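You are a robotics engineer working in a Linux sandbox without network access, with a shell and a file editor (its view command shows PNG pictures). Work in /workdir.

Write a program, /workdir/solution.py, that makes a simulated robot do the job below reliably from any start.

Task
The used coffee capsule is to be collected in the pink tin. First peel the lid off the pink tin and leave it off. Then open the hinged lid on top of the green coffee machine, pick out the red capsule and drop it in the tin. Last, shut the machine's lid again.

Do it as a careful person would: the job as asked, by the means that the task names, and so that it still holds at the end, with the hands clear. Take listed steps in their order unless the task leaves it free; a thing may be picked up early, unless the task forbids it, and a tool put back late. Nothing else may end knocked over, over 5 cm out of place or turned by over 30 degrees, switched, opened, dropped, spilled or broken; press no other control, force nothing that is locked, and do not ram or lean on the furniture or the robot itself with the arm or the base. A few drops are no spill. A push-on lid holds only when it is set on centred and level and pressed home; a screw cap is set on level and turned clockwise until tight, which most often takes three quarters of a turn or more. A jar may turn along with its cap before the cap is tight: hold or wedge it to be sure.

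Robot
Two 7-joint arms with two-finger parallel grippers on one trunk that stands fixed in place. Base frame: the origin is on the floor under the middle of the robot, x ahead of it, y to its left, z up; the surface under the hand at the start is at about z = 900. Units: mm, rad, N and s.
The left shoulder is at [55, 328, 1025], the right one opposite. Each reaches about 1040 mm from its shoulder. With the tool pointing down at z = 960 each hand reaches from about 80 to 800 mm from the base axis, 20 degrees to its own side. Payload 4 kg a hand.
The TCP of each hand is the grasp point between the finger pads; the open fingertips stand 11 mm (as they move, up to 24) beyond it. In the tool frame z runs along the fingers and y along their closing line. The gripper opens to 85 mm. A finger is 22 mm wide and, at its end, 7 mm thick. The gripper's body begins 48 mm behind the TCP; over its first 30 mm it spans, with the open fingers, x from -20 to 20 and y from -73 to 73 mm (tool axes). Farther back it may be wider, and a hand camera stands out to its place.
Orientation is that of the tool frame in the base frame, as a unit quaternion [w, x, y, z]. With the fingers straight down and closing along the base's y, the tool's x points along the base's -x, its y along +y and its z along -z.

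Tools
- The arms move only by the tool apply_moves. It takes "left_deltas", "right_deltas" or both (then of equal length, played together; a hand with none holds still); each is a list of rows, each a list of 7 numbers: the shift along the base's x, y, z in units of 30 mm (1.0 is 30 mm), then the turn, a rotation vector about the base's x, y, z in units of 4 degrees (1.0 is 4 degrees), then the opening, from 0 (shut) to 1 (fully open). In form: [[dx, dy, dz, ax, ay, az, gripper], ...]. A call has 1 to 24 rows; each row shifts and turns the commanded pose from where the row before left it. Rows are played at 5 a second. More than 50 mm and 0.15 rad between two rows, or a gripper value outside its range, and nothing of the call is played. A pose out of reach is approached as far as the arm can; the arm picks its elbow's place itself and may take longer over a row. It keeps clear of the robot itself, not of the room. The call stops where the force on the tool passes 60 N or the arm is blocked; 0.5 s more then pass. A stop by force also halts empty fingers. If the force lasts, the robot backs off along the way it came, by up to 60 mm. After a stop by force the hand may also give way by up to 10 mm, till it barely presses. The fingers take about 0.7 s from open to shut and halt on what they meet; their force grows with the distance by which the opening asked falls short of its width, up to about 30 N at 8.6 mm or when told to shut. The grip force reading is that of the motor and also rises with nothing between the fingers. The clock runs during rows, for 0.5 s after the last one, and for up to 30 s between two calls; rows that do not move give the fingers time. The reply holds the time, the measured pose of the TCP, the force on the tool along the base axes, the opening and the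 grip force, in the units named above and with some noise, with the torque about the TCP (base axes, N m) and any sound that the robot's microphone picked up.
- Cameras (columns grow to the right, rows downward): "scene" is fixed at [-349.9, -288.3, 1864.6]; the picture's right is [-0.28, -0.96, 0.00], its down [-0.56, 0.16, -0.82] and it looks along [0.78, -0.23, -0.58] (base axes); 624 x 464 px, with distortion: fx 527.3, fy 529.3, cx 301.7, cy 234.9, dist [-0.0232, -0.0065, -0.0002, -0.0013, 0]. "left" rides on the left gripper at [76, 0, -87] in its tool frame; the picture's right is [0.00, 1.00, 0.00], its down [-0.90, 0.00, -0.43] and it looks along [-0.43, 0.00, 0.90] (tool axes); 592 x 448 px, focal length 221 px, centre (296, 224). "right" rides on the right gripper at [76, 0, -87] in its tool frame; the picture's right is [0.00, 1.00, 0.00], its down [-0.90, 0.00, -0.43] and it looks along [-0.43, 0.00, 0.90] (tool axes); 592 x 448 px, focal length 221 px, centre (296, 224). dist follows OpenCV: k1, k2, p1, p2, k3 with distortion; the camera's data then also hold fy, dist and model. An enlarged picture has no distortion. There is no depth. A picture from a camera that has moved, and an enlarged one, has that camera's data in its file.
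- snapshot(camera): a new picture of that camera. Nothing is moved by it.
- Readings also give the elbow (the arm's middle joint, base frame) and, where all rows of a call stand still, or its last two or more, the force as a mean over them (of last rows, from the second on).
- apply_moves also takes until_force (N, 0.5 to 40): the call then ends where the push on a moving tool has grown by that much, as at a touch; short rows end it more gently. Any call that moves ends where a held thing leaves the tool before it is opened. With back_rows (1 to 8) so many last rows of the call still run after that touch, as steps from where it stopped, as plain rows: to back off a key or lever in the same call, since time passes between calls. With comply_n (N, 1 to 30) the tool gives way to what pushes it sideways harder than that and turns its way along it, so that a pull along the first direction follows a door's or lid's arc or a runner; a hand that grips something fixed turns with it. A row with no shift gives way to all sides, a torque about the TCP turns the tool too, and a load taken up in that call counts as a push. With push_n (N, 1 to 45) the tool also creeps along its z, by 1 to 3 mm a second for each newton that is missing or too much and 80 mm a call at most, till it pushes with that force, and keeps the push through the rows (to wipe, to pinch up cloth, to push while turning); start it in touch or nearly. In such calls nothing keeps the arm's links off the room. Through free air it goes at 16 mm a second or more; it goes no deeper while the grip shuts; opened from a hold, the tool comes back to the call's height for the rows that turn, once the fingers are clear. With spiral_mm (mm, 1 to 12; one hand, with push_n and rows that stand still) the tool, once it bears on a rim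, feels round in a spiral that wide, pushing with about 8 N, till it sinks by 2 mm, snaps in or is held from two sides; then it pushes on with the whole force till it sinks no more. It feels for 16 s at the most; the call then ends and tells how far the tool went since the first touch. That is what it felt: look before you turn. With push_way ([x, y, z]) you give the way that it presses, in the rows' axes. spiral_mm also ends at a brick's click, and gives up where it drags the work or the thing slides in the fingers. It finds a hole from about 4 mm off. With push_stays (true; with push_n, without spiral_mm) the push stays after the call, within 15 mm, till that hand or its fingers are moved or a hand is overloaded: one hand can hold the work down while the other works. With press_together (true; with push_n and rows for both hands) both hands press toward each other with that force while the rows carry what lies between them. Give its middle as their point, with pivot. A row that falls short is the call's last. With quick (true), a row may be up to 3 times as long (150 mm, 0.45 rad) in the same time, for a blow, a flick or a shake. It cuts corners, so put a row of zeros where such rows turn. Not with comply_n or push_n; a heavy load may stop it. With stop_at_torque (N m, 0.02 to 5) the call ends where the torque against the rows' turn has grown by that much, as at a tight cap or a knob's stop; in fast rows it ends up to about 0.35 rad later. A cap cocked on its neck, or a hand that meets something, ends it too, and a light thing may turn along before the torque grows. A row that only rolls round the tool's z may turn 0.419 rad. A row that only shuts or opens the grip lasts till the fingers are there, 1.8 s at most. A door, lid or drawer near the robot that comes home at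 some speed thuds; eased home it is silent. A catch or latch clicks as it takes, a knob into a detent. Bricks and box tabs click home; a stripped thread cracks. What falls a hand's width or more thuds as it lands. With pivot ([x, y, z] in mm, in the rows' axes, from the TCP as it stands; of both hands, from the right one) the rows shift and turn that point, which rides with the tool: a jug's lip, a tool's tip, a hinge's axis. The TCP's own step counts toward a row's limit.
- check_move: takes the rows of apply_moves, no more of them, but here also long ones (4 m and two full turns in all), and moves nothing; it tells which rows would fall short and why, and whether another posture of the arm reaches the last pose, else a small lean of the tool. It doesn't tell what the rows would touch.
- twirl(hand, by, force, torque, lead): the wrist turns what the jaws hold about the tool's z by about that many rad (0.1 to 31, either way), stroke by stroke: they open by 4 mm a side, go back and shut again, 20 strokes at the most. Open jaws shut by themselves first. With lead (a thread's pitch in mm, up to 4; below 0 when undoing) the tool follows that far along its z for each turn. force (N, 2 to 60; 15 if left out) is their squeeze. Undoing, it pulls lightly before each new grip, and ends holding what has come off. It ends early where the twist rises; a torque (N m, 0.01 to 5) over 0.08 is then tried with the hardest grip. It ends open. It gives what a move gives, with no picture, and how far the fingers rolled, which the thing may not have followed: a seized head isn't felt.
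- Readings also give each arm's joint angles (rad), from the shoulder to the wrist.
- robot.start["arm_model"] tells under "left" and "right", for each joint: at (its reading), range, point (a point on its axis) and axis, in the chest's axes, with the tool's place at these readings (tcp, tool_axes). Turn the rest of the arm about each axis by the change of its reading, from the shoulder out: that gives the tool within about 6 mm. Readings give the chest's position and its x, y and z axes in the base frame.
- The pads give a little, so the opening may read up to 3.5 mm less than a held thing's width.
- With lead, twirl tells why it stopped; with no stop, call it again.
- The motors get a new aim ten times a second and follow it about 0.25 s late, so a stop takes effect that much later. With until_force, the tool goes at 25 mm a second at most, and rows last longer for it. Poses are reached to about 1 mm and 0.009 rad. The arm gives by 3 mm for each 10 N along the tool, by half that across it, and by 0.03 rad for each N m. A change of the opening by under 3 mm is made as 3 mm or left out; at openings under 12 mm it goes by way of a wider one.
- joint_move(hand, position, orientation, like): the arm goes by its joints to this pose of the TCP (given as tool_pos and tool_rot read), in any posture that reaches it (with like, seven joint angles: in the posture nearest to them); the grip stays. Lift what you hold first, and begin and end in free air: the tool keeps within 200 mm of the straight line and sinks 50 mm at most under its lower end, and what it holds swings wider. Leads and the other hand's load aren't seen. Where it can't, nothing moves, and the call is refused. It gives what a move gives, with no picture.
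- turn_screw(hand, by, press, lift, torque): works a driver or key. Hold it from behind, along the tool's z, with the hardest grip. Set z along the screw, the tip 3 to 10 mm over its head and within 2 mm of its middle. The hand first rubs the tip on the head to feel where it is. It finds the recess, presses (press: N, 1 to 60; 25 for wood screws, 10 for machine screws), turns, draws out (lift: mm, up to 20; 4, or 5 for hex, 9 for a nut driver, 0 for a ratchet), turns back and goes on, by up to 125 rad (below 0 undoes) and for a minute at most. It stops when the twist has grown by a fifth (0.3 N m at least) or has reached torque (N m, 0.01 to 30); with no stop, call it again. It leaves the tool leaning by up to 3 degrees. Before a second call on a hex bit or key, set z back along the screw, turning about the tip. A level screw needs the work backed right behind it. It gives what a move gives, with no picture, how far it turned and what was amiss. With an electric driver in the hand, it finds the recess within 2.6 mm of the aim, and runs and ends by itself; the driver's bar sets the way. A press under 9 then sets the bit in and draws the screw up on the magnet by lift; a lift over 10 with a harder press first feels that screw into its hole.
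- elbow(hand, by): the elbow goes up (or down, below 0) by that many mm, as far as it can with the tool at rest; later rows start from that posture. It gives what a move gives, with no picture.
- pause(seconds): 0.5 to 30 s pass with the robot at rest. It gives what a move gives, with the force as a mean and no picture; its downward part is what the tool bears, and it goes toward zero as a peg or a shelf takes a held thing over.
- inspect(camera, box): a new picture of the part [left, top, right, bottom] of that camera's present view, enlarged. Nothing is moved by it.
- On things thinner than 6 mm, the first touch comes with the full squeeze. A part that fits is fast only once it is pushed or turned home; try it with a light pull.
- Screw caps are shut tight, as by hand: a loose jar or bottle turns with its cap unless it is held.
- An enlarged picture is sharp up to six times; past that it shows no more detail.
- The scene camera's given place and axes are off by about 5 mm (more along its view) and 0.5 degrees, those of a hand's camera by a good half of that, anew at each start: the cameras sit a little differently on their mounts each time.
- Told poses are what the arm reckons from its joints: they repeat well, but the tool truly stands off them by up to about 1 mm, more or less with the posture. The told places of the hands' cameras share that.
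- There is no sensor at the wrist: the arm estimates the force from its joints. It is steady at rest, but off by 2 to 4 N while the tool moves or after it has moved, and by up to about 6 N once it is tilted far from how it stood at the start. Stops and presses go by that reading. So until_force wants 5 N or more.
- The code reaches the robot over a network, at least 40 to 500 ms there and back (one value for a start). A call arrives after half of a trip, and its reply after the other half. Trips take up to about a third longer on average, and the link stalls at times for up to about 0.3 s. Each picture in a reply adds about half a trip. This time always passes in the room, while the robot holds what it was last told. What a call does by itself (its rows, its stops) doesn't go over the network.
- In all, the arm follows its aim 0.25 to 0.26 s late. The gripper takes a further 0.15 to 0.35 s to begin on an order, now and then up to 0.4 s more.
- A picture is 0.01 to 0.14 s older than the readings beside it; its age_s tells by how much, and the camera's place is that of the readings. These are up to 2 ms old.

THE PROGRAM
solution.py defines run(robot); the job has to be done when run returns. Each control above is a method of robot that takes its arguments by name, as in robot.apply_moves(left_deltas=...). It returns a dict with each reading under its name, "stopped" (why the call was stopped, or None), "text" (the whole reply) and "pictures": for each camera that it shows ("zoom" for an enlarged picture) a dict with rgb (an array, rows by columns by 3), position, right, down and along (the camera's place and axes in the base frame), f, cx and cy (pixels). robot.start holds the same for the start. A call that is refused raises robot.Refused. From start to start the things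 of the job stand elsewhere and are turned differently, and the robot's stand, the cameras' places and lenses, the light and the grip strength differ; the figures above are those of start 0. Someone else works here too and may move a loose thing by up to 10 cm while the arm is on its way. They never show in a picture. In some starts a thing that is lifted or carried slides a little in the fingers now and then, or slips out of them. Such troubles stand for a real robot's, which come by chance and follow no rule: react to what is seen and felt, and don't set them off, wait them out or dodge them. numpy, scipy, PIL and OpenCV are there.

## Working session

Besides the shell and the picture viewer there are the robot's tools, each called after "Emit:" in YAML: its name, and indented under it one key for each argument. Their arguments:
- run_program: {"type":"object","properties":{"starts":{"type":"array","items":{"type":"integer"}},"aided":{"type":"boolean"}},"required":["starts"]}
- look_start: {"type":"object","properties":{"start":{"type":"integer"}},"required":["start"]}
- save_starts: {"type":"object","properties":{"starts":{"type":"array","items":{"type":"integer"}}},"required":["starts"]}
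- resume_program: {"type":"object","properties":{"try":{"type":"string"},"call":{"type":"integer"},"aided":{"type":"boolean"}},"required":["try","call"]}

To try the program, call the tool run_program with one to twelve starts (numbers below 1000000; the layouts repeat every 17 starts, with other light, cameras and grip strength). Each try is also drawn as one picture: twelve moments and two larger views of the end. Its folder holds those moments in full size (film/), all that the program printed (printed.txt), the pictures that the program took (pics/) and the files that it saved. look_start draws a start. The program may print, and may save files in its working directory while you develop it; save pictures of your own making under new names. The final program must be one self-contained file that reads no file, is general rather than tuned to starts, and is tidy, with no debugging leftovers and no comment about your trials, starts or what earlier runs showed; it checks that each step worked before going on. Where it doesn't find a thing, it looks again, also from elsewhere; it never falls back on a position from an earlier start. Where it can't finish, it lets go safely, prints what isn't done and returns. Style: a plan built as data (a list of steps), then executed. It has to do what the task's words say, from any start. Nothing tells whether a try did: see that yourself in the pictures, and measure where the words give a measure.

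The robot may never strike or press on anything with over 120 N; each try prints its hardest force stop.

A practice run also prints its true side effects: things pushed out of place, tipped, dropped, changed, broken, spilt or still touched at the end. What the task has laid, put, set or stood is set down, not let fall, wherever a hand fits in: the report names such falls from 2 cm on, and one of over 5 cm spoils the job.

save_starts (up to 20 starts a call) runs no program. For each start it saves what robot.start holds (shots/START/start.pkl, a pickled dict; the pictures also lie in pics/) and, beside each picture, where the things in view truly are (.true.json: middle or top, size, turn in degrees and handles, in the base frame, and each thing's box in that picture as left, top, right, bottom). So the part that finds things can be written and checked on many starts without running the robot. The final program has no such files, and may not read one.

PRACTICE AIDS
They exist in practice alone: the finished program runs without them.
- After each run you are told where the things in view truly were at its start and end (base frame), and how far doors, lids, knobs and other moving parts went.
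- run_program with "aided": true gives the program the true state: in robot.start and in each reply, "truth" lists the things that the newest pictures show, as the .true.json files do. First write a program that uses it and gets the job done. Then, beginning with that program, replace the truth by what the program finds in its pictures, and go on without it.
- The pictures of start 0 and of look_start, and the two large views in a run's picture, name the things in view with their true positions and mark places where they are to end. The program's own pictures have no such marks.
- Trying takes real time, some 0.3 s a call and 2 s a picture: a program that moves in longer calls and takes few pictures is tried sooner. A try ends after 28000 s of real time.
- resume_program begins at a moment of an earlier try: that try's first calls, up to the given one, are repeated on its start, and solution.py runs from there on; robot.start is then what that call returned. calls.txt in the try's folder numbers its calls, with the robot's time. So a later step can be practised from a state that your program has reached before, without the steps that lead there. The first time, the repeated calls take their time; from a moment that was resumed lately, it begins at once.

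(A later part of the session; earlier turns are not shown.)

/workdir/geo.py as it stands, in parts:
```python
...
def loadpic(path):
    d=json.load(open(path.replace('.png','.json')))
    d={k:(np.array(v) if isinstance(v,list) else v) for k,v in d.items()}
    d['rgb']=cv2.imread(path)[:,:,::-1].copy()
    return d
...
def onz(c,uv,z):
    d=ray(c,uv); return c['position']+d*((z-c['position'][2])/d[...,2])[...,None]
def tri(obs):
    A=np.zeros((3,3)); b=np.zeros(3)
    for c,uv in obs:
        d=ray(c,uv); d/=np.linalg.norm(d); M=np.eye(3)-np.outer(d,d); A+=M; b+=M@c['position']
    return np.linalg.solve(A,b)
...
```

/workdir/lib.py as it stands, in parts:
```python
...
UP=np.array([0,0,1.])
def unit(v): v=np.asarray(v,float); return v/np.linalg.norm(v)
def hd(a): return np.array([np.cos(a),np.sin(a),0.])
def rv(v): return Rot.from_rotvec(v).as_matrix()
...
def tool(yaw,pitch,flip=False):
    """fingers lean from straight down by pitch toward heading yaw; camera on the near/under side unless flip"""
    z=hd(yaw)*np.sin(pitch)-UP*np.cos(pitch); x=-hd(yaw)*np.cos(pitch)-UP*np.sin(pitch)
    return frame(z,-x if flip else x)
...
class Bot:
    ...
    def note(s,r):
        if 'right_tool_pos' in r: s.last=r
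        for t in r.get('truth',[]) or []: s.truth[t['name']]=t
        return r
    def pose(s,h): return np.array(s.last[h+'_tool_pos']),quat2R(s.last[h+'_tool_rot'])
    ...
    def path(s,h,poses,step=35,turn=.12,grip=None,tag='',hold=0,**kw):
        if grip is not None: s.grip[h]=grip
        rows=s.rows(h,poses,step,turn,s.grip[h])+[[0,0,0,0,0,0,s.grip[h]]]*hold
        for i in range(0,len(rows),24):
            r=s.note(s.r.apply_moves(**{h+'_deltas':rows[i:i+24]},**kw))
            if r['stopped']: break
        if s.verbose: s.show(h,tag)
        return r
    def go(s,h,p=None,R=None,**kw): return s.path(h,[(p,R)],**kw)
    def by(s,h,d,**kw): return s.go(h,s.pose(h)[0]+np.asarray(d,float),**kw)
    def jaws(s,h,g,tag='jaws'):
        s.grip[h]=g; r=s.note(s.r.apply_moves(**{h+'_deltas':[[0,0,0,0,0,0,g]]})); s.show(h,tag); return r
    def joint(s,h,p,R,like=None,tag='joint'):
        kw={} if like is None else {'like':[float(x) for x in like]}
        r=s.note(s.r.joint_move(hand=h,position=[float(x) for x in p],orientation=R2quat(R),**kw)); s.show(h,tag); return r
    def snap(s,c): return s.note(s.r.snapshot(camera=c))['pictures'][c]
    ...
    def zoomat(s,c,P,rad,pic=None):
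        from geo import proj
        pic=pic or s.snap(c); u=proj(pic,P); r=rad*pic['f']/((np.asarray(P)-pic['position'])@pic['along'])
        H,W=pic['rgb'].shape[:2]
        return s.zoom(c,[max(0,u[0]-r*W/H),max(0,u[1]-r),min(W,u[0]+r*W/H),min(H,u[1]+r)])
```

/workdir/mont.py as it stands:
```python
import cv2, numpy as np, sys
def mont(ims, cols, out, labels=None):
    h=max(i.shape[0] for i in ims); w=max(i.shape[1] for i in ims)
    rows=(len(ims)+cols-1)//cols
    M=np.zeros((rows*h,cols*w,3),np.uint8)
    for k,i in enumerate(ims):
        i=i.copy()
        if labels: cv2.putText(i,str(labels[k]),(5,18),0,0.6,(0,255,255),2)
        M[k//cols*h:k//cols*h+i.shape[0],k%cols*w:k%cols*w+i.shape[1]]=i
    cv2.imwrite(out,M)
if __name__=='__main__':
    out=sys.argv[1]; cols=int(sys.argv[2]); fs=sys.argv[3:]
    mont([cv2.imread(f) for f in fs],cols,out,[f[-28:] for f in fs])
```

```bash
cd /workdir; cut -c1-300 runs/006_start16/printed.txt | head -18; python3 mont.py v/a.png 3 $(ls runs/006_start16/pics/*.png | grep -v 000_ | head -6)
```

```text
joint left t 25.3 p [270.0, -314.3, 1049.9] F [-2.0, 3.5, 3.2] T [0.44, 0.03, 0.21] w 85.3 gf 0.2 q [1.983, 0.585, 0.878, 1.97, 0.166, -0.41, -0.595] el [-28.1, 111.0, 1372.9] 
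 left t 28.1 p [313.0, -393.3, 971.3] F [-1.0, 3.4, 2.6] T [0.09, 0.15, -0.02] w 85.3 gf 0.1 q [1.639, 0.792, 0.497, 1.724, -0.101, -0.456, -0.309] el [46.2, 28.0, 1318.1] 
 left t 32.1 p [342.4, -450.7, 945.1] F [-1.1, 3.7, 4.2] T [0.24, 0.12, 0.08] w 85.3 gf 0.1 q [1.55, 0.93, 0.452, 1.487, -0.08, -0.372, -0.323] el [72.9, -8.9, 1274.0] 
jaws left t 34.1 p [342.2, -450.6, 945.1] F [-1.3, 3.5, 4.3] T [0.29, 0.13, 0.06] w 73.4 gf 35.8 q [1.55, 0.93, 0.452, 1.487, -0.08, -0.372, -0.321] el [72.9, -8.9, 1274.0] 
 right t 38.1 p [350.1, -464.5, 1099.1] F [1.0, 0.2, 0.0] T [0.07, 0.11, 0.04] w 85.3 gf 0.0 q [-1.393, 0.815, -2.044, 1.649, 0.744, 1.85, 3.061] el [98.9, -630.0, 1317.9] 
 right t 39.3 p [350.0, -463.9, 1044.9] F [1.3, 1.1, 0.7] T [-0.06, 0.33, 0.14] w 85.3 gf 0.0 q [-1.395, 0.883, -1.997, 1.794, 0.792, 1.74, 3.005] el [102.2, -648.8, 1296.0] 
 right t 41.7 p [350.6, -463.7, 1028.8] F [1.1, -0.4, 0.1] T [0.09, 0.2, 0.15] w 85.3 gf 0.3 q [-1.388, 0.906, -1.972, 1.826, 0.81, 1.714, 2.99] el [106.0, -655.1, 1289.0] STOP stopped in row 6 (right hand): the force on the tool changed by as much as was asked (hand on the other arm); the commanded
jaws right t 47.5 p [350.7, -461.6, 1039.5] F [2.0, 2.3, 25.9] T [0.07, 0.36, -0.05] w 1.4 gf 5.1 q [-1.386, 0.888, -1.991, 1.812, 0.803, 1.73, 2.997] el [104.9, -650.1, 1295.0] 
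 right t 49.8 p [350.6, -461.8, 1039.6] F [2.9, 1.9, 21.8] T [0.04, 0.33, -0.05] w 1.1 gf 4.8 q [-1.388, 0.888, -1.993, 1.812, 0.803, 1.73, 2.997] el [104.9, -650.1, 1295.0] 
 left t 49.8 p [342.0, -450.4, 944.8] F [0.4, 4.2, 3.4] T [0.28, 0.03, 0.15] w 73.4 gf 35.8 q [1.553, 0.937, 0.456, 1.497, -0.089, -0.405, -0.323] el [72.0, -11.1, 1271.1] 
 right t 51.2 p [350.5, -462.0, 1039.6] F [3.3, 2.2, 17.2] T [0.05, 0.36, -0.04] w 0.4 gf 3.3 q [-1.388, 0.888, -1.993, 1.81, 0.803, 1.731, 2.997] el [104.9, -649.9, 1294.0] 
 left t 51.2 p [342.0, -450.4, 944.8] F [0.5, 3.6, 3.3] T [0.25, 0.04, -0.4] w 73.4 gf 35.8 q [1.553, 0.937, 0.456, 1.497, -0.089, -0.405, -0.323] el [72.0, -11.1, 1271.1] 
 right t 52.6 p [350.7, -462.4, 1039.9] F [2.4, 1.9, 13.0] T [0.05, 0.35, -0.04] w 0.0 gf 2.9 q [-1.384, 0.888, -1.991, 1.808, 0.803, 1.733, 2.998] el [105.9, -649.8, 1293.9] 
 left t 52.6 p [342.0, -450.4, 944.8] F [0.3, 3.5, 3.4] T [0.26, 0.06, -0.35] w 73.4 gf 35.1 q [1.553, 0.937, 0.456, 1.497, -0.089, -0.405, -0.323] el [72.0, -11.1, 1271.1] 
 right t 54.0 p [350.7, -462.7, 1039.9] F [2.9, 2.1, 8.0] T [0.06, 0.33, -0.03] w 0.0 gf 1.2 q [-1.384, 0.89, -1.99, 1.806, 0.803, 1.735, 2.998] el [105.9, -649.8, 1293.9] 
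 left t 54.0 p [341.9, -450.5, 944.8] F [-0.2, 3.5, 3.5] T [0.28, 0.06, -0.05] w 73.4 gf 35.8 q [1.553, 0.937, 0.456, 1.497, -0.089, -0.405, -0.323] el [72.1, -11.0, 1271.9] 
 right t 55.4 p [350.5, -462.8, 1040.1] F [4.0, 1.3, 3.4] T [0.03, 0.3, -0.04] w 0.0 gf 1.2 q [-1.386, 0.888, -1.991, 1.806, 0.803, 1.735, 2.998] el [104.9, -649.9, 1293.8] 
 left t 55.4 p [341.9, -450.5, 944.8] F [-0.7, 3.7, 3.4] T [0.25, 0.02, -0.17] w 73.4 gf 35.4 q [1.555, 0.937, 0.457, 1.497, -0.089, -0.405, -0.321] el [72.1, -11.0, 1271.9] 
```

View /workdir/v/a.png

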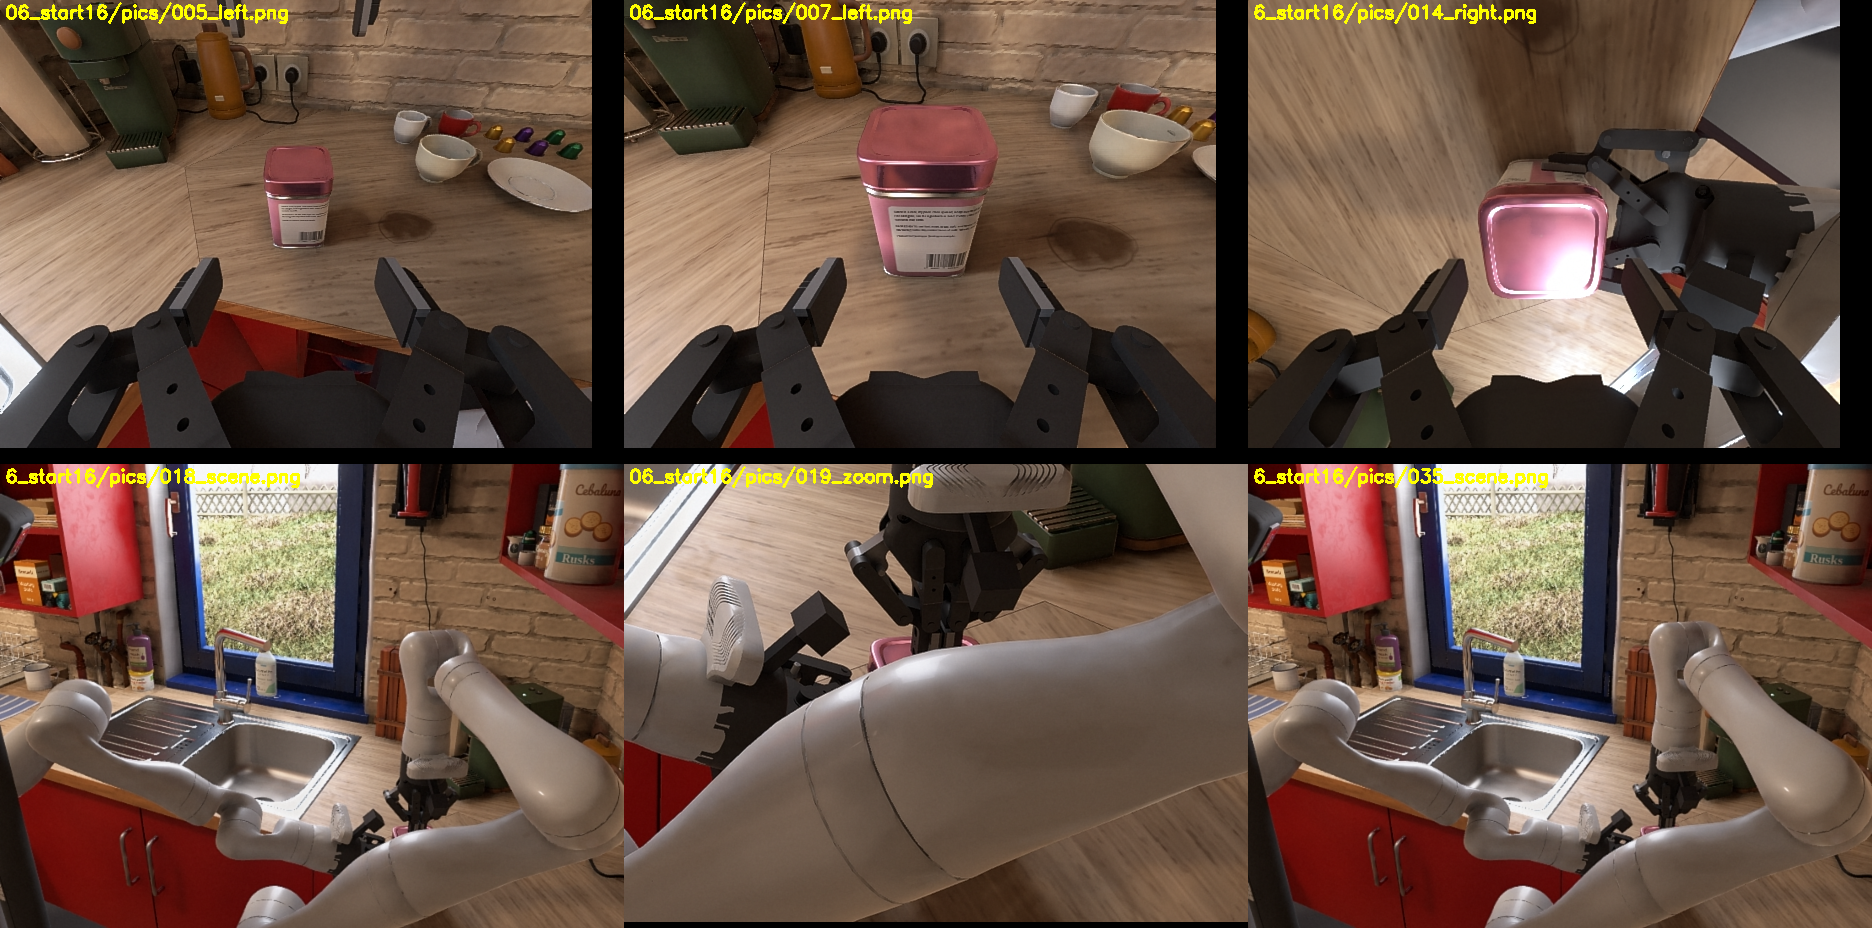

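```bash
cd /workdir; head -16 runs/006_start16/calls.txt; cat > solution.py <<'E'
import sys; sys.path.insert(0,'/workdir')
from lib import *
def run(robot):
    b=Bot(robot); b.grip['left']=0; b.grip['right']=1
    tin=np.array([350,-464,0.])-1.8*hd(np.radians(118))
    R=tool(np.radians(28),0)
    b.go('right',tin+UP*1035,R)
    b.go('right',tin+UP*1012,R,step=5,until_force=8)
    b.jaws('right',0)
    b.snap('left')
    for i in range(10):
        b.by('right',[0,0,2],step=2,hold=2); print('      L',b.last['left_wrist_force'],b.last['left_tool_pos'])
    b.snap('left')
    print(b.truth['lid'],b.truth['tea tin'])
E
```

```text
1 15.6 s joint_move
2 25.3 s joint_move
3 25.6 s snapshot
4 28.1 s apply_moves
5 28.4 s snapshot
6 32.1 s apply_moves
7 34.1 s apply_moves
8 38.1 s apply_moves
9 39.3 s apply_moves
10 39.6 s snapshot
11 41.7 s apply_moves
12 47.5 s apply_moves
13 47.8 s snapshot
14 48.2 s inspect
15 49.8 s apply_moves
16 51.2 s apply_moves
```

Emit:
resume_program:
  try: "006_start16"
  call: 9
  aided: true

```text
start 16: the program ran to its end; ended at 62 s after 15 calls; force stops 0; side effects: tea tin is still touched; picture: runs/007_start16/film.png
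truly, at the start (base frame, mm): tea tin middle [350.0, -464.0, 956.0], turned 118.0 degrees; capsule lid middle [777.0, -532.0, 1113.0], turned to -0.0 degrees (shut 0.0, open 95.0); lid middle [350.0, -464.0, 1007.0], turned 118.0 degrees; waste knob middle [518.0, 229.0, 908.0], turned to -0.0 degrees (shut 0.0, open 70.0)
truly, at the end (base frame, mm): tea tin middle [350.0, -464.0, 956.0], turned 119.0 degrees; capsule lid middle [777.0, -532.0, 1113.0], turned to -0.0 degrees (shut 0.0, open 95.0); lid middle [350.0, -464.0, 1007.0], turned 119.0 degrees; teacup middle [174.0, -707.0, 931.0], turned -154.0 degrees; espresso cup middle [250.0, -831.0, 928.0], turned -144.0 degrees; cup stand middle [739.0, -492.0, 920.0], turned -137.0 degrees; frother cord middle [588.0, -807.0, 909.0]
truly, parts that move: capsule lid turns from 0 (shut) to 95 (open) degrees: -0 at the start, -0 to -0 on the way, -0 at the end; waste knob turns from 0 (shut) to 70 (open) degrees: -0 at the start, -0 to -0 on the way, -0 at the end
 4.6 q [-1.388, 0.89, -1.991, 1.81, 0.806, 1.731, 3.0] el [105.0, -649.9, 1294.0] 
      L [1.5, 2.7, 2.3] [342.4, -450.3, 944.7]
 right t 51.1 p [351.2, -463.7, 1039.6] F [1.2, 3.3, 17.3] T [-0.11, 0.06, 0.05] w 0.0 gf 3.5 q [-1.388, 0.89, -1.991, 1.81, 0.806, 1.733, 3.0] el [105.0, -649.9, 1294.0] 
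      L [1.2, 2.7, 2.2] [342.3, -450.4, 944.7]
 right t 52.5 p [351.3, -463.7, 1039.7] F [0.2, 3.4, 12.9] T [-0.1, 0.09, 0.07] w 0.0 gf 4.4 q [-1.386, 0.89, -1.99, 1.806, 0.806, 1.735, 3.0] el [106.0, -650.0, 1294.0] 
      L [1.0, 2.7, 2.1] [342.3, -450.4, 944.7]
 right t 53.9 p [351.3, -463.7, 1039.8] F [0.6, 3.7, 8.2] T [-0.1, 0.06, 0.06] w 0.0 gf 3.5 q [-1.384, 0.89, -1.99, 1.806, 0.805, 1.737, 3.002] el [106.0, -650.0, 1294.0] 
      L [0.8, 2.6, 2.3] [342.3, -450.4, 944.7]
 right t 55.2 p [351.2, -463.8, 1039.9] F [0.9, 4.1, 5.7] T [-0.1, 0.06, 0.07] w 0.0 gf 3.3 q [-1.384, 0.89, -1.99, 1.805, 0.805, 1.737, 3.002] el [106.0, -650.0, 1294.0] 
      L [0.7, 2.4, 2.2] [342.2, -450.5, 944.8]
 right t 56.3 p [350.2, -465.6, 1040.4] F [0.2, 2.0, 0.8] T [-0.19, -0.03, 0.07] w 0.7 gf 0.9 q [-1.389, 0.89, -1.991, 1.805, 0.805, 1.74, 3.004] el [104.0, -650.8, 1293.9] STOP stopped in row 3 (right hand): the held thing left the tool; the commanded pose is now the measured one
      L [0.3, 3.1, 2.3] [342.1, -450.1, 944.8]
 right t 57.7 p [350.4, -465.5, 1042.5] F [2.3, 0.9, 0.5] T [-0.04, 0.33, 0.01] w 0.0 gf 29.3 q [-1.389, 0.888, -1.993, 1.799, 0.803, 1.744, 3.007] el [103.8, -650.1, 1294.9] 
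      L [0.2, 3.4, 2.5] [342.1, -450.1, 944.8]
 right t 59.1 p [350.6, -465.6, 1045.0] F [1.6, 1.3, 1.9] T [-0.12, 0.28, 0.01] w 0.0 gf 28.5 q [-1.389, 0.885, -1.997, 1.792, 0.801, 1.749, 3.009] el [104.0, -648.9, 1296.0] 
      L [0.3, 3.3, 2.5] [342.1, -450.1, 944.7]
 right t 60.5 p [350.5, -465.5, 1046.2] F [1.2, 3.3, -0.9] T [-0.41, 0.25, 0.05] w 0.0 gf 29.1 q [-1.389, 0.885, -1.998, 1.789, 0.799, 1.752, 3.011] el [104.0, -648.9, 1296.0] 
      L [0.3, 3.4, 2.5] [342.1, -450.1, 944.7]
 right t 61.9 p [350.5, -465.6, 1048.4] F [0.0, 0.5, -0.5] T [-0.11, 0.07, 0.08] w 0.0 gf 29.1 q [-1.389, 0.881, -2.0, 1.784, 0.798, 1.756, 3.012] el [104.1, -648.1, 1296.9] 
      L [0.4, 3.3, 2.5] [342.1, -450.1, 944.7]
{'name': 'lid', 'centre': [350.0, -464.0, 1007.0], 'size': [82.0, 82.0, 18.0], 'yaw': 119.0, 'tilt': 0, 'foot_top_z': [998.0, 1016.0]} {'name': 'tea tin', 'centre': [350.0, -464.0, 956.0], 'size': [74.0, 74.0, 113.0], 'yaw': 119.0, 'tilt': 0, 'foot_top_z': [900.0, 1013.0]}
```

```bash
cd /workdir; cut -c1-400 runs/007_start16/printed.txt | head -4; ls runs/007_start16/pics/*.png;  python3 mont.py v/a.png 2 $(ls runs/007_start16/pics/*.png | tail -2)
```

```text
 right t 40.4 p [350.6, -465.6, 1035.3] F [2.4, 2.4, -0.2] T [-0.23, 0.44, 0.06] w 85.3 gf 0.0 q [-1.395, 0.895, -1.986, 1.817, 0.81, 1.723, 2.998] el [102.9, -652.2, 1292.0] 
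 right t 42.0 p [350.7, -465.9, 1028.6] F [1.2, 0.7, -0.3] T [-0.17, 0.2, 0.15] w 85.3 gf 0.2 q [-1.393, 0.908, -1.976, 1.829, 0.815, 1.712, 2.991] el [103.9, -654.9, 1288.0] STOP stopped in row 4 (right hand): the force on the tool changed by as much as was asked (hand on the other arm); the commanded pose now lies on the row's line, as far along as the tool got
jaws right t 47.8 p [351.4, -463.4, 1039.5] F [-1.1, 4.1, 26.8] T [-0.11, 0.16, 0.08] w 0.0 gf 4.7 q [-1.386, 0.89, -1.991, 1.81, 0.808, 1.731, 3.0] el [105.0, -649.9, 1294.0] 
 right t 49.7 p [351.3, -463.5, 1039.6] F [0.7, 2.9, 21.9] T [-0.09, 0.08, 0.05] w 0.0 gf 4.6 q [-1.388, 0.89, -1.991, 1.81, 0.806, 1.731, 3.0] el [105.0, -649.9, 1294.0] 
runs/007_start16/pics/019_left.png
runs/007_start16/pics/032_left.png
```

View /workdir/v/a.png

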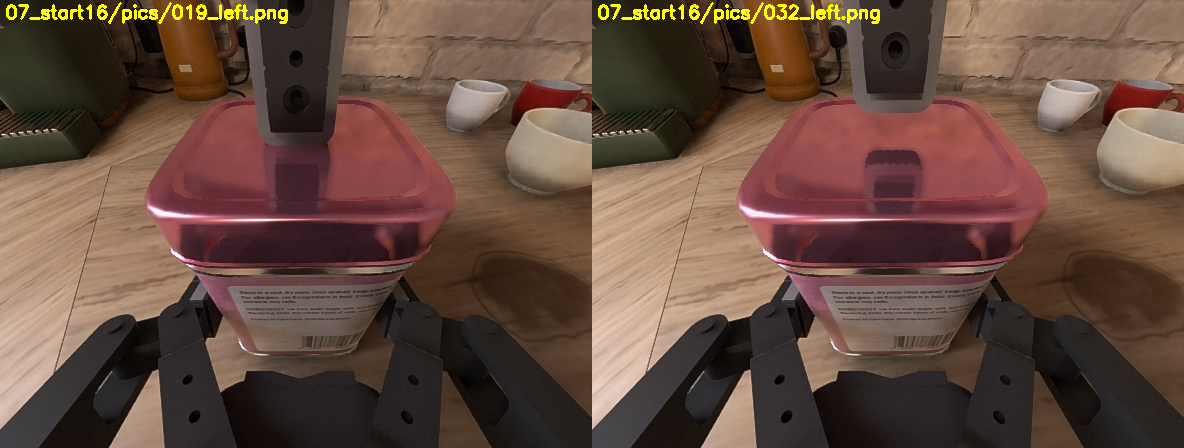

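```bash
cd /workdir; cat > solution.py <<'E'
import sys; sys.path.insert(0,'/workdir')
from lib import *
def run(robot):
    b=Bot(robot); b.grip['left']=0; b.grip['right']=1
    tin=np.array([350.3,-464,0.])
    b.go('right',tin+UP*1150,tool(np.radians(-150),0))
    R=tool(np.radians(-62),0,True)
    b.go('right',tin+UP*1100,R)
    b.go('right',tin+UP*1035,R)
    b.snap('right')
    r=b.go('right',tin+UP*1013,R,step=5,until_force=8)
    if r['stopped']: print(r['stopped']); return
    b.jaws('right',0)
    b.snap('left')
    for i in range(10):
        b.by('right',[0,0,2],step=2,hold=2); print('      L',b.last['left_wrist_force'],b.last['left_tool_pos'])
    b.snap('left')
    print(b.truth['lid'],b.truth['tea tin'])
E
```

```text
(no output)
```

Emit:
resume_program:
  try: "006_start16"
  call: 7
  aided: true

```text
start 16: the program ran to its end; ended at 61 s after 18 calls; force stops 0; side effects: tea tin is still touched; tea tin/cap is still touched; picture: runs/008_start16/film.png
truly, at the start (base frame, mm): tea tin middle [350.0, -464.0, 956.0], turned 118.0 degrees; capsule lid middle [777.0, -532.0, 1113.0], turned to -0.0 degrees (shut 0.0, open 95.0); lid middle [350.0, -464.0, 1007.0], turned 118.0 degrees; waste knob middle [518.0, 229.0, 908.0], turned to -0.0 degrees (shut 0.0, open 70.0)
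truly, at the end (base frame, mm): tea tin middle [351.0, -464.0, 956.0], turned 118.0 degrees; capsule lid middle [777.0, -532.0, 1113.0], turned to -0.0 degrees (shut 0.0, open 95.0); lid middle [350.0, -465.0, 1026.0], turned 118.0 degrees; teacup middle [174.0, -707.0, 931.0], turned -154.0 degrees; cup stand middle [739.0, -492.0, 920.0], turned -137.0 degrees; frother cord middle [588.0, -807.0, 909.0]
truly, parts that move: capsule lid turns from 0 (shut) to 95 (open) degrees: -0 at the start, -0 to -0 on the way, -0 at the end; waste knob turns from 0 (shut) to 70 (open) degrees: -0 at the start, -0 to -0 on the way, -0 at the end
 1014.4] F [3.4, 3.5, -3.4] T [-0.18, 0.02, 0.12] w 81.7 gf 35.6 q [-1.03, 0.101, -0.641, 1.883, 0.059, 1.173, -0.714] el [74.0, -366.0, 1443.8] 
      L [-3.4, 2.8, 3.9] [341.9, -450.8, 945.2]
 right t 49.6 p [349.5, -463.8, 1017.1] F [3.0, 1.3, 0.5] T [-0.03, 0.15, -0.03] w 81.7 gf 35.5 q [-1.028, 0.098, -0.639, 1.874, 0.061, 1.185, -0.714] el [74.0, -366.0, 1443.8]  heard: pop
      L [-1.9, 3.6, 2.9] [342.0, -450.8, 945.1]
 right t 51.0 p [349.7, -463.6, 1019.6] F [0.7, 0.2, 0.1] T [0.0, 0.02, -0.01] w 81.7 gf 35.2 q [-1.028, 0.096, -0.639, 1.869, 0.059, 1.192, -0.714] el [72.9, -365.1, 1444.0] 
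      L [-1.4, 4.1, 3.2] [342.3, -450.6, 945.1]
 right t 52.4 p [349.6, -464.0, 1021.5] F [0.7, -0.4, -1.0] T [-0.01, 0.09, -0.05] w 81.7 gf 35.6 q [-1.028, 0.094, -0.639, 1.866, 0.058, 1.199, -0.712] el [72.8, -364.0, 1443.8] 
      L [-1.0, 4.3, 3.2] [342.3, -450.6, 945.1]
 right t 53.8 p [349.5, -463.9, 1023.1] F [1.9, 0.1, 0.1] T [-0.05, 0.3, 0.01] w 81.7 gf 35.7 q [-1.03, 0.093, -0.637, 1.861, 0.056, 1.204, -0.71] el [72.0, -363.1, 1444.1] 
      L [-0.8, 4.5, 3.3] [342.3, -450.5, 945.1]
 right t 55.2 p [349.5, -463.8, 1025.6] F [1.8, 0.4, 0.8] T [-0.08, 0.4, -0.04] w 81.7 gf 35.3 q [-1.03, 0.089, -0.637, 1.855, 0.054, 1.211, -0.707] el [72.1, -362.1, 1443.9] 
      L [-0.8, 4.4, 3.1] [342.3, -450.5, 945.1]
 right t 56.6 p [349.6, -463.6, 1027.3] F [1.8, 1.2, 1.8] T [-0.17, 0.38, -0.01] w 81.7 gf 36.0 q [-1.03, 0.087, -0.637, 1.85, 0.052, 1.218, -0.705] el [71.0, -362.0, 1444.0] 
      L [-0.7, 4.5, 3.3] [342.3, -450.5, 945.1]
 right t 58.0 p [349.5, -463.7, 1029.8] F [1.6, 0.2, -1.9] T [-0.04, 0.36, 0.02] w 81.7 gf 35.4 q [-1.03, 0.084, -0.635, 1.845, 0.051, 1.225, -0.703] el [71.0, -360.9, 1444.1] 
      L [-0.7, 4.4, 3.2] [342.3, -450.5, 945.1]
 right t 59.4 p [349.5, -463.7, 1031.8] F [1.9, 2.0, -0.3] T [-0.22, 0.38, 0.02] w 81.7 gf 34.8 q [-1.03, 0.082, -0.635, 1.841, 0.051, 1.232, -0.702] el [70.1, -360.1, 1444.0] 
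      L [-0.9, 4.4, 3.2] [342.3, -450.5, 945.1]
 right t 60.8 p [350.0, -464.8, 1033.5] F [3.0, 0.7, 1.3] T [-0.05, 0.5, 0.07] w 81.7 gf 35.7 q [-1.031, 0.082, -0.634, 1.834, 0.049, 1.239, -0.7] el [70.1, -360.1, 1444.0] 
      L [-0.7, 4.3, 3.3] [342.3, -450.5, 945.1]
{'name': 'lid', 'centre': [350.0, -465.0, 1026.0], 'size': [82.0, 82.0, 18.0], 'yaw': 118.0, 'tilt': 0, 'foot_top_z': [1017.0, 1035.0]} {'name': 'tea tin', 'centre': [351.0, -464.0, 956.0], 'size': [74.0, 74.0, 113.0], 'yaw': 118.0, 'tilt': 0, 'foot_top_z': [900.0, 1013.0]}
```

```bash
cd /workdir; cut -c1-200 runs/008_start16/printed.txt | head -9; ls runs/008_start16/pics/*.png;  python3 mont.py v/a.png 3 $(ls runs/008_start16/pics/*.png | tail -3)
```

```text
 right t 37.5 p [349.9, -463.8, 1149.9] F [-0.5, 1.3, -0.2] T [-0.17, -0.09, 0.08] w 85.3 gf 0.1 q [-1.061, 0.038, -0.648, 1.496, 0.021, 1.616, 0.941] el [59.9, -343.9, 1445.1] 
 right t 41.0 p [349.8, -463.9, 1099.2] F [1.3, 0.8, 1.0] T [-0.05, 0.32, 0.08] w 85.3 gf 0.1 q [-0.96, 0.037, -0.543, 1.656, 0.021, 1.456, -0.674] el [62.0, -343.9, 1445.2] 
 right t 42.3 p [351.1, -464.1, 1035.1] F [2.1, 1.4, 0.2] T [-0.08, 0.28, 0.02] w 85.3 gf 0.0 q [-1.037, 0.089, -0.651, 1.824, 0.058, 1.25, -0.707] el [71.9, -363.0, 1444.0] 
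 right t 44.5 p [349.3, -464.0, 1013.8] F [2.5, 0.8, 0.9] T [-0.06, 0.29, 0.0] w 85.3 gf 0.1 q [-1.025, 0.106, -0.644, 1.88, 0.072, 1.178, -0.721] el [76.0, -369.0, 1444.0] 
jaws right t 46.4 p [349.7, -463.9, 1014.3] F [2.8, 3.7, 0.8] T [-0.2, 0.0, 0.07] w 81.7 gf 35.5 q [-1.031, 0.101, -0.641, 1.883, 0.059, 1.173, -0.712] el [74.0, -366.0, 1443.8] 
 right t 48.2 p [350.2, -463.7, 1014.4] F [3.4, 3.5, -3.4] T [-0.18, 0.02, 0.12] w 81.7 gf 35.6 q [-1.03, 0.101, -0.641, 1.883, 0.059, 1.173, -0.714] el [74.0, -366.0, 1443.8] 
      L [-3.4, 2.8, 3.9] [341.9, -450.8, 945.2]
 right t 49.6 p [349.5, -463.8, 1017.1] F [3.0, 1.3, 0.5] T [-0.03, 0.15, -0.03] w 81.7 gf 35.5 q [-1.028, 0.098, -0.639, 1.874, 0.061, 1.185, -0.714] el [74.0, -366.0, 1443.8]  heard: pop
      L [-1.9, 3.6, 2.9] [342.0, -450.8, 945.1]
runs/008_start16/pics/016_right.png
runs/008_start16/pics/020_left.png
runs/008_start16/pics/034_left.png
```

View /workdir/v/a.png

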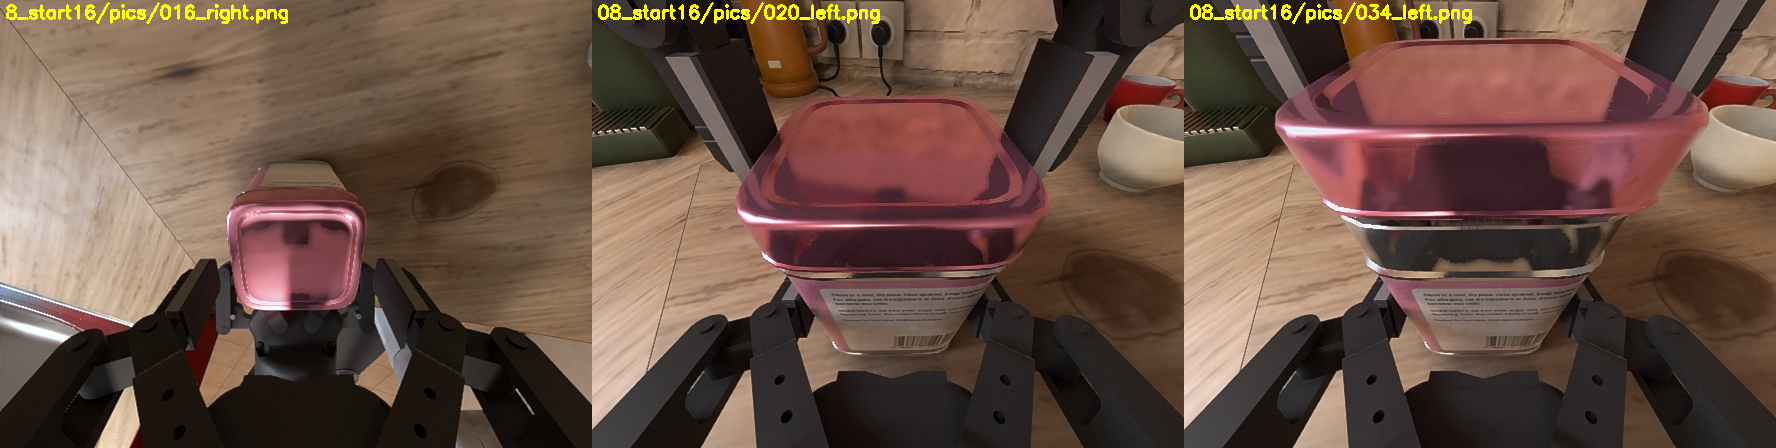

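```bash
cd /workdir; cat > solution.py <<'E'
import sys; sys.path.insert(0,'/workdir')
from lib import *
def run(robot):
    b=Bot(robot); b.grip['right']=0; b.verbose=False
    def sh(tag):
        l=b.last; b.snap('right') if False else None
        print(tag,l['right_tool_pos'],l['right_wrist_force'],l['right_ft_torque'],l['right_gripper_width'],l['stopped'],l.get('heard'),[(b.truth[k]['centre'],b.truth[k]['tilt']) for k in('lid','tea tin')])
    b.by('right',[0,0,-3],step=2,hold=2); sh('press')
    p,R=b.pose('right')
    A=R[:,1]*38+[0,0,0]
    axis=-R[:,0] if np.cross(-R[:,0],-R[:,1])[2]>0 else R[:,0]
    for i in range(14):
        w=axis*np.radians(1); d=A-rv(w)@A; A=rv(w)@A
        b.note(robot.apply_moves(right_deltas=[[*(d/30),*(np.degrees(w)/4),0]]+[[0]*7]*2)); sh(i+1)
        if i%4==3:
            pic=b.snap('scene'); b.zoomat('scene',p-UP*50,90,pic)
    sh('end')
E
```

```text
(no output)
```

Emit:
resume_program:
  try: "005_start16"
  call: 4
  aided: true

```text
start 16: the program ran to its end; ended at 45 s after 21 calls; force stops 0; side effects: tea tin/cap is still touched; picture: runs/009_start16/film.png
truly, at the start (base frame, mm): tea tin middle [350.0, -464.0, 956.0], turned 118.0 degrees; capsule lid middle [777.0, -532.0, 1113.0], turned to -0.0 degrees (shut 0.0, open 95.0); lid middle [350.0, -464.0, 1007.0], turned 118.0 degrees; waste knob middle [518.0, 229.0, 908.0], turned to -0.0 degrees (shut 0.0, open 70.0)
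truly, at the end (base frame, mm): tea tin middle [339.0, -470.0, 964.0], turned 118.0 degrees; capsule lid middle [777.0, -532.0, 1113.0], turned to -0.0 degrees (shut 0.0, open 95.0); lid middle [350.0, -465.0, 1013.0], turned 118.0 degrees; waste knob middle [518.0, 229.0, 908.0], turned to -0.0 degrees (shut 0.0, open 70.0); teacup middle [174.0, -707.0, 931.0], turned -154.0 degrees; cup stand middle [739.0, -492.0, 920.0], turned -137.0 degrees; frother cord middle [588.0, -807.0, 909.0]; saucer middle [27.0, -737.0, 910.0], turned -164.0 degrees
truly, parts that move: capsule lid turns from 0 (shut) to 95 (open) degrees: -0 at the start, -0 to -0 on the way, -0 at the end; waste knob turns from 0 (shut) to 70 (open) degrees: -0 at the start, -0 to -0 on the way, -0 at the end
press [350.1, -464.3, 1013.4] [0.1, 1.3, 9.1] [-0.2, 0.16, 0.11] 81.7 None None [([350.0, -464.0, 1007.0], 0), ([350.0, -464.0, 957.0], 0)]
1 [351.1, -463.7, 1014.1] [2.3, 0.4, 7.9] [0.17, 0.23, 0.05] 81.7 None None [([351.0, -464.0, 1008.0], 1), ([350.0, -464.0, 957.0], 1)]
2 [352.3, -463.2, 1014.4] [2.5, 3.0, 6.8] [-0.08, -0.07, 0.03] 81.7 None None [([352.0, -463.0, 1008.0], 1), ([351.0, -464.0, 957.0], 1)]
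3 [352.2, -463.3, 1014.9] [2.1, 1.0, 3.4] [0.19, -0.37, 0.04] 81.7 None None [([352.0, -463.0, 1008.0], 2), ([350.0, -464.0, 958.0], 2)]
4 [352.9, -463.3, 1015.5] [2.5, 3.8, 3.5] [-0.1, -0.4, 0.01] 81.7 None None [([353.0, -463.0, 1009.0], 3), ([350.0, -464.0, 958.0], 3)]
5 [352.3, -463.4, 1016.0] [2.8, 2.1, 3.4] [0.07, -0.24, 0.03] 81.7 None None [([352.0, -464.0, 1009.0], 4), ([349.0, -465.0, 959.0], 4)]
6 [352.5, -463.2, 1016.4] [2.3, 1.6, 3.8] [0.1, -0.38, 0.04] 81.7 None None [([352.0, -463.0, 1010.0], 5), ([348.0, -466.0, 959.0], 5)]
7 [351.2, -464.1, 1016.7] [3.5, 2.7, 4.5] [-0.17, 0.11, 0.05] 81.7 None None [([351.0, -464.0, 1010.0], 6), ([346.0, -467.0, 960.0], 6)]
8 [351.5, -464.0, 1017.0] [2.2, 1.8, 2.1] [-0.03, -0.13, 0.06] 81.7 None None [([351.0, -464.0, 1011.0], 7), ([345.0, -467.0, 960.0], 7)]
9 [351.2, -464.2, 1017.4] [1.1, 1.0, 0.7] [0.05, -0.03, 0.04] 81.7 None None [([350.0, -464.0, 1011.0], 9), ([344.0, -468.0, 961.0], 8)]
10 [350.8, -464.4, 1018.1] [0.4, -0.3, 1.5] [0.25, -0.08, -0.02] 81.7 None None [([350.0, -465.0, 1012.0], 10), ([342.0, -469.0, 962.0], 10)]
11 [350.9, -464.3, 1018.4] [1.7, 1.2, 0.5] [-0.02, 0.22, 0.05] 81.7 None None [([350.0, -464.0, 1012.0], 11), ([341.0, -469.0, 962.0], 11)]
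12 [351.2, -464.3, 1018.6] [0.9, 1.2, -3.7] [-0.03, 0.21, 0.1] 81.7 None None [([350.0, -465.0, 1012.0], 12), ([341.0, -469.0, 962.0], 12)]
13 [351.1, -464.1, 1018.4] [0.9, 1.4, -2.5] [-0.04, 0.1, 0.07] 81.7 None None [([350.0, -465.0, 1012.0], 13), ([340.0, -470.0, 963.0], 13)]
14 [350.9, -464.1, 1019.1] [2.0, 1.3, -0.7] [-0.02, 0.17, 0.03] 81.7 None None [([350.0, -465.0, 1013.0], 14), ([339.0, -470.0, 964.0], 14)]
end [350.9, -464.1, 1019.1] [2.0, 1.3, -0.7] [-0.02, 0.17, 0.03] 81.7 None None [([350.0, -465.0, 1013.0], 14), ([339.0, -470.0, 964.0], 14)]
```

```bash
cd /workdir; cat > solution.py <<'E'
import sys; sys.path.insert(0,'/workdir')
from lib import *
def run(robot):
    b=Bot(robot); b.grip['right']=0; b.verbose=False
    def sh(tag):
        l=b.last
        print(tag,l['right_tool_pos'],l['right_wrist_force'],l['right_ft_torque'],l['right_gripper_width'],l['stopped'],l.get('heard'),[(b.truth[k]['centre'],b.truth[k]['tilt']) for k in('lid','tea tin')])
    for i in range(4):
        b.note(robot.apply_moves(right_deltas=[[0,0,-2/30,0,0,0,0]]+[[0]*7]*2)); sh('press')
    p,R=b.pose('right')
    axis=-R[:,0] if np.cross(-R[:,0],-R[:,1])[2]>0 else R[:,0]
    for i in range(12):
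        w=axis*np.radians(1); d=np.array([0,0,.3])
        b.note(robot.apply_moves(right_deltas=[[*(d/30),*(np.degrees(w)/4),0]]+[[0]*7]*2)); sh(i+1)
        if i%4==3:
            pic=b.snap('scene'); b.zoomat('scene',p-UP*50,90,pic)
    sh('end')
E
```

```text
(no output)
```

Emit:
resume_program:
  try: "005_start16"
  call: 4
  aided: true

```text
start 16: the program ran to its end; ended at 46 s after 22 calls; force stops 0; side effects: tea tin/cap is still touched; picture: runs/010_start16/film.png
truly, at the start (base frame, mm): tea tin middle [350.0, -464.0, 956.0], turned 118.0 degrees; capsule lid middle [777.0, -532.0, 1113.0], turned to -0.0 degrees (shut 0.0, open 95.0); lid middle [350.0, -464.0, 1007.0], turned 118.0 degrees; waste knob middle [518.0, 229.0, 908.0], turned to -0.0 degrees (shut 0.0, open 70.0)
truly, at the end (base frame, mm): tea tin middle [348.0, -466.0, 960.0], turned 118.0 degrees; capsule lid middle [777.0, -532.0, 1113.0], turned to -0.0 degrees (shut 0.0, open 95.0); lid middle [354.0, -463.0, 1011.0], turned 118.0 degrees; waste knob middle [518.0, 229.0, 908.0], turned to -0.0 degrees (shut 0.0, open 70.0); teacup middle [174.0, -707.0, 931.0], turned -154.0 degrees; espresso cup middle [250.0, -831.0, 928.0], turned -144.0 degrees; cup stand middle [739.0, -492.0, 920.0], turned -137.0 degrees; frother cord middle [588.0, -807.0, 909.0]; saucer middle [27.0, -737.0, 910.0], turned -164.0 degrees
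truly, parts that move: capsule lid turns from 0 (shut) to 95 (open) degrees: -0 at the start, -0 to -0 on the way, -0 at the end; waste knob turns from 0 (shut) to 70 (open) degrees: -0 at the start, -0 to -0 on the way, -0 at the end; frother button slides from 0 (shut) to 2 (open) mm: -0 at the start, -0 to -0 on the way, -0 at the end
press [350.1, -464.3, 1013.5] [0.6, 1.1, 6.9] [-0.19, 0.16, 0.1] 81.7 None None [([350.0, -464.0, 1007.0], 0), ([350.0, -464.0, 957.0], 0)]
press [350.2, -464.2, 1013.4] [-0.3, 1.2, 11.5] [-0.17, 0.18, 0.11] 81.7 None None [([350.0, -464.0, 1007.0], 0), ([350.0, -464.0, 956.0], 0)]
press [350.2, -464.2, 1013.4] [-1.2, 1.6, 16.4] [-0.17, 0.24, 0.09] 81.7 None None [([350.0, -464.0, 1007.0], 0), ([350.0, -464.0, 956.0], 0)]
press [350.3, -464.2, 1013.3] [-2.1, 1.7, 21.1] [-0.12, 0.26, 0.11] 81.7 None None [([350.0, -464.0, 1007.0], 0), ([350.0, -464.0, 956.0], 0)]
1 [350.7, -464.1, 1013.3] [-4.4, -0.7, 21.0] [0.35, -0.15, 0.16] 81.7 None None [([350.0, -464.0, 1007.0], 0), ([350.0, -464.0, 957.0], 0)]
2 [351.3, -463.9, 1013.5] [-3.1, 1.3, 16.6] [0.32, -0.4, 0.17] 81.7 None None [([351.0, -464.0, 1007.0], 1), ([351.0, -464.0, 957.0], 1)]
3 [352.3, -463.5, 1013.8] [-1.5, 1.3, 17.5] [0.52, -0.45, 0.22] 81.7 None None [([352.0, -463.0, 1008.0], 1), ([351.0, -464.0, 957.0], 1)]
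4 [353.5, -463.3, 1013.8] [-0.1, 3.6, 17.5] [0.16, -0.69, 0.12] 81.7 None None [([353.0, -463.0, 1008.0], 2), ([352.0, -464.0, 957.0], 2)]
5 [353.2, -463.4, 1013.0] [1.5, 1.5, 11.8] [0.59, -0.38, 0.11] 82.1 None None [([353.0, -463.0, 1008.0], 2), ([352.0, -464.0, 957.0], 1)]
6 [353.7, -463.2, 1012.9] [5.5, 4.4, 15.0] [0.33, -0.22, 0.13] 82.1 None None [([353.0, -463.0, 1008.0], 2), ([352.0, -464.0, 958.0], 2)]
7 [354.8, -462.7, 1013.2] [5.7, 4.3, 11.5] [0.31, -0.41, 0.07] 82.1 None None [([354.0, -463.0, 1009.0], 3), ([352.0, -464.0, 958.0], 3)]
8 [355.6, -462.6, 1013.8] [6.7, 3.5, 10.5] [0.2, -0.61, 0.07] 82.1 None None [([355.0, -462.0, 1009.0], 3), ([352.0, -464.0, 958.0], 3)]
9 [355.6, -462.6, 1013.9] [7.0, 4.3, 9.2] [0.33, -0.53, 0.07] 82.1 None None [([355.0, -462.0, 1009.0], 4), ([352.0, -464.0, 959.0], 4)]
10 [354.2, -463.0, 1014.1] [3.7, 2.4, 11.5] [0.21, -0.55, 0.07] 82.1 None None [([353.0, -463.0, 1010.0], 5), ([349.0, -465.0, 959.0], 5)]
11 [355.1, -462.6, 1014.3] [4.0, 3.3, 13.9] [0.47, -0.7, 0.12] 82.1 None None [([354.0, -463.0, 1010.0], 6), ([350.0, -465.0, 960.0], 6)]
12 [354.6, -462.7, 1014.4] [4.9, 3.2, 6.2] [0.33, -0.57, 0.1] 82.1 None None [([354.0, -463.0, 1011.0], 7), ([348.0, -466.0, 960.0], 7)]
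end [354.6, -462.7, 1014.4] [4.9, 3.2, 6.2] [0.33, -0.57, 0.1] 82.1 None None [([354.0, -463.0, 1011.0], 7), ([348.0, -466.0, 960.0], 7)]
```

```bash
cd /workdir; python3 - <<'E'
import re,ast
t=open('runs/005_start16/printed.txt').read().strip().split('\n')[-1]
d=ast.literal_eval(t)
for k in ['coffee machine','cup stand','water tank','kitchen roll','kitchen roll holder','slatted wooden block','small cup button','large cup button']: print(d.get(k))
from geo import *
from lib import *
np.set_printoptions(precision=1,suppress=True)
c1=loadpic('runs/005_start16/pics/042_zoom.png');c2=loadpic('runs/005_start16/pics/044_zoom.png')
H=np.array([820,-579,0.]); u=hd(np.radians(133)); v=np.cross(UP,u)
f=lambda p:np.array([(p-H)@u,(p-H)@v,p[2]])
print('capsule top',f(tri([(c1,(303,1172-928)),(c2,(1576-1248,1241-928))])))
for z in (1078,1081,1084,1087): print(z,[f(onz(c1,uv,z)) for uv in [(227,1140-928),(379,1140-928),(303,1103-928),(247,1142-928),(360,1142-928)]])
for z in (1068,1072,1075): print(z,[f(onz(c1,uv,z)) for uv in [(303,968-928),(198,1020-928),(415,1020-928),(173,1186-928),(433,1186-928)]])
E
cat > solution.py <<'E'
import sys; sys.path.insert(0,'/workdir')
from lib import *
def run(robot):
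    b=Bot(robot); K=np.array([723,-475,1103.]); H=np.array([820,-579,1129.]); C=np.array([787,-543,1085.])
    u=unit((H-K)*[1,1,0]); yaw=np.arctan2(u[1],u[0]); ax=np.cross(UP,u)
    R=tool(yaw,np.radians(78),True)
    b.go('right',K-u*150+UP*70)
    b.joint('right',K-u*100+UP*30,R,like=[.1,.6,0,1.7,1.5,1.0,-2.0])
    b.zoomat('right',C,120)
    b.go('right',C-u*70+UP*14,R,grip=.6)
    b.zoomat('right',C,50)
    b.go('right',C-u*10+UP*22,R,step=10,until_force=8)
    b.zoomat('right',C,50)
    b.by('right',[0,0,-20],step=2,until_force=6)
    b.by('right',[0,0,2],step=2)
    b.jaws('right',0)
    b.zoomat('right',C,50)
    p=b.snap('scene'); b.zoomat('scene',C,70,p)
    b.by('right',[0,0,18],step=4); print(b.truth[' coffee capsule'])
    b.by('right',-u*100,step=15); print(b.truth[' coffee capsule'])
    b.zoomat('right',b.pose('right')[0],50)
    p=b.snap('scene'); b.zoomat('scene',b.pose('right')[0],70,p)
E
grep -c . runs/005_start16/calls.txt; tail -9 runs/005_start16/calls.txt
```

```text
{'name': 'coffee machine', 'centre': [835.0, -595.0, 1014.0], 'size': [110.0, 286.0, 229.0], 'yaw': -137.0, 'tilt': 0, 'foot_top_z': [900.0, 1129.0]}
{'name': 'cup stand', 'centre': [739.0, -492.0, 920.0], 'size': [98.0, 72.0, 40.0], 'yaw': -137.0, 'tilt': 0, 'foot_top_z': [900.0, 940.0]}
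{'name': 'water tank', 'centre': [912.0, -677.0, 1005.0], 'size': [88.0, 49.0, 175.0], 'yaw': -137.0, 'tilt': 0, 'foot_top_z': [918.0, 1093.0]}
{'name': 'kitchen roll', 'centre': [917.0, -437.0, 1040.0], 'size': [92.0, 92.0, 256.0], 'yaw': -90.0, 'tilt': 0, 'foot_top_z': [912.0, 1168.0]}
{'name': 'kitchen roll holder', 'centre': [917.0, -437.0, 1064.0], 'size': [136.0, 132.0, 327.0], 'yaw': -104.0, 'tilt': 0, 'foot_top_z': [900.0, 1227.0]}
{'name': 'slatted wooden block', 'centre': [953.0, -283.0, 1031.0], 'size': [127.0, 74.0, 262.0], 'yaw': -91.0, 'tilt': 0, 'foot_top_z': [900.0, 1162.0]}
None
{'name': 'large cup button', 'centre': [854.0, -633.0, 1130.0], 'handles': [[854.0, -633.0, 1132.0]], 'moves': 'slides', 'axis': [0.0, 0.0, -1.0], 'now': -0.0, 'shut_open': [0.0, 2.0]}
capsule top [  50.8   -1.5 1097.6]
1078 [array([  41.8,   26.5, 1078. ]), array([  41.5,  -29.7, 1078. ]), array([  64.8,   -1.6, 1078. ]), array([  40.4,   19.2, 1078. ]), array([  40.2,  -22.8, 1078. ])]
1081 [array([  46.4,   25.9, 1081. ]), array([  46.1,  -29.1, 1081. ]), array([  68.9,   -1.6, 1081. ]), array([  45. ,   18.7, 1081. ]), array([  44.8,  -22.3, 1081. ])]
1084 [array([  51. ,   25.3, 1084. ]), array([  50.7,  -28.5, 1084. ]), array([  73. ,   -1.6, 1084. ]), array([  49.7,   18.3, 1084. ]), array([  49.4,  -21.8, 1084. ])]
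1087 [array([  55.6,   24.7, 1087. ]), array([  55.3,  -27.9, 1087. ]), array([  77.1,   -1.6, 1087. ]), array([  54.3,   17.9, 1087. ]), array([  54. ,  -21.4, 1087. ])]
1068 [array([ 118.1,   -1.6, 1068. ]), array([  95.9,   31.8, 1068. ]), array([  95.7,  -37.3, 1068. ]), array([  -9.8,   55. , 1068. ]), array([ -10.6,  -58.5, 1068. ])]
1072 [array([ 121.8,   -1.6, 1072. ]), array([ 100.2,   30.9, 1072. ]), array([  99.9,  -36.4, 1072. ]), array([  -2.7,   53.5, 1072. ]), array([  -3.5,  -57. , 1072. ])]
1075 [array([ 124.6,   -1.6, 1075. ]), array([ 103.4,   30.3, 1075. ]), array([ 103.1,  -35.6, 1075. ]), array([   2.6,   52.4, 1075. ]), array([   1.8,  -55.8, 1075. ])]
35
27 59.3 s snapshot
28 61.6 s apply_moves
29 63.0 s apply_moves
30 63.3 s snapshot
31 66.1 s apply_moves
32 66.3 s snapshot
33 66.8 s inspect
34 67.2 s snapshot
35 67.7 s inspect
```

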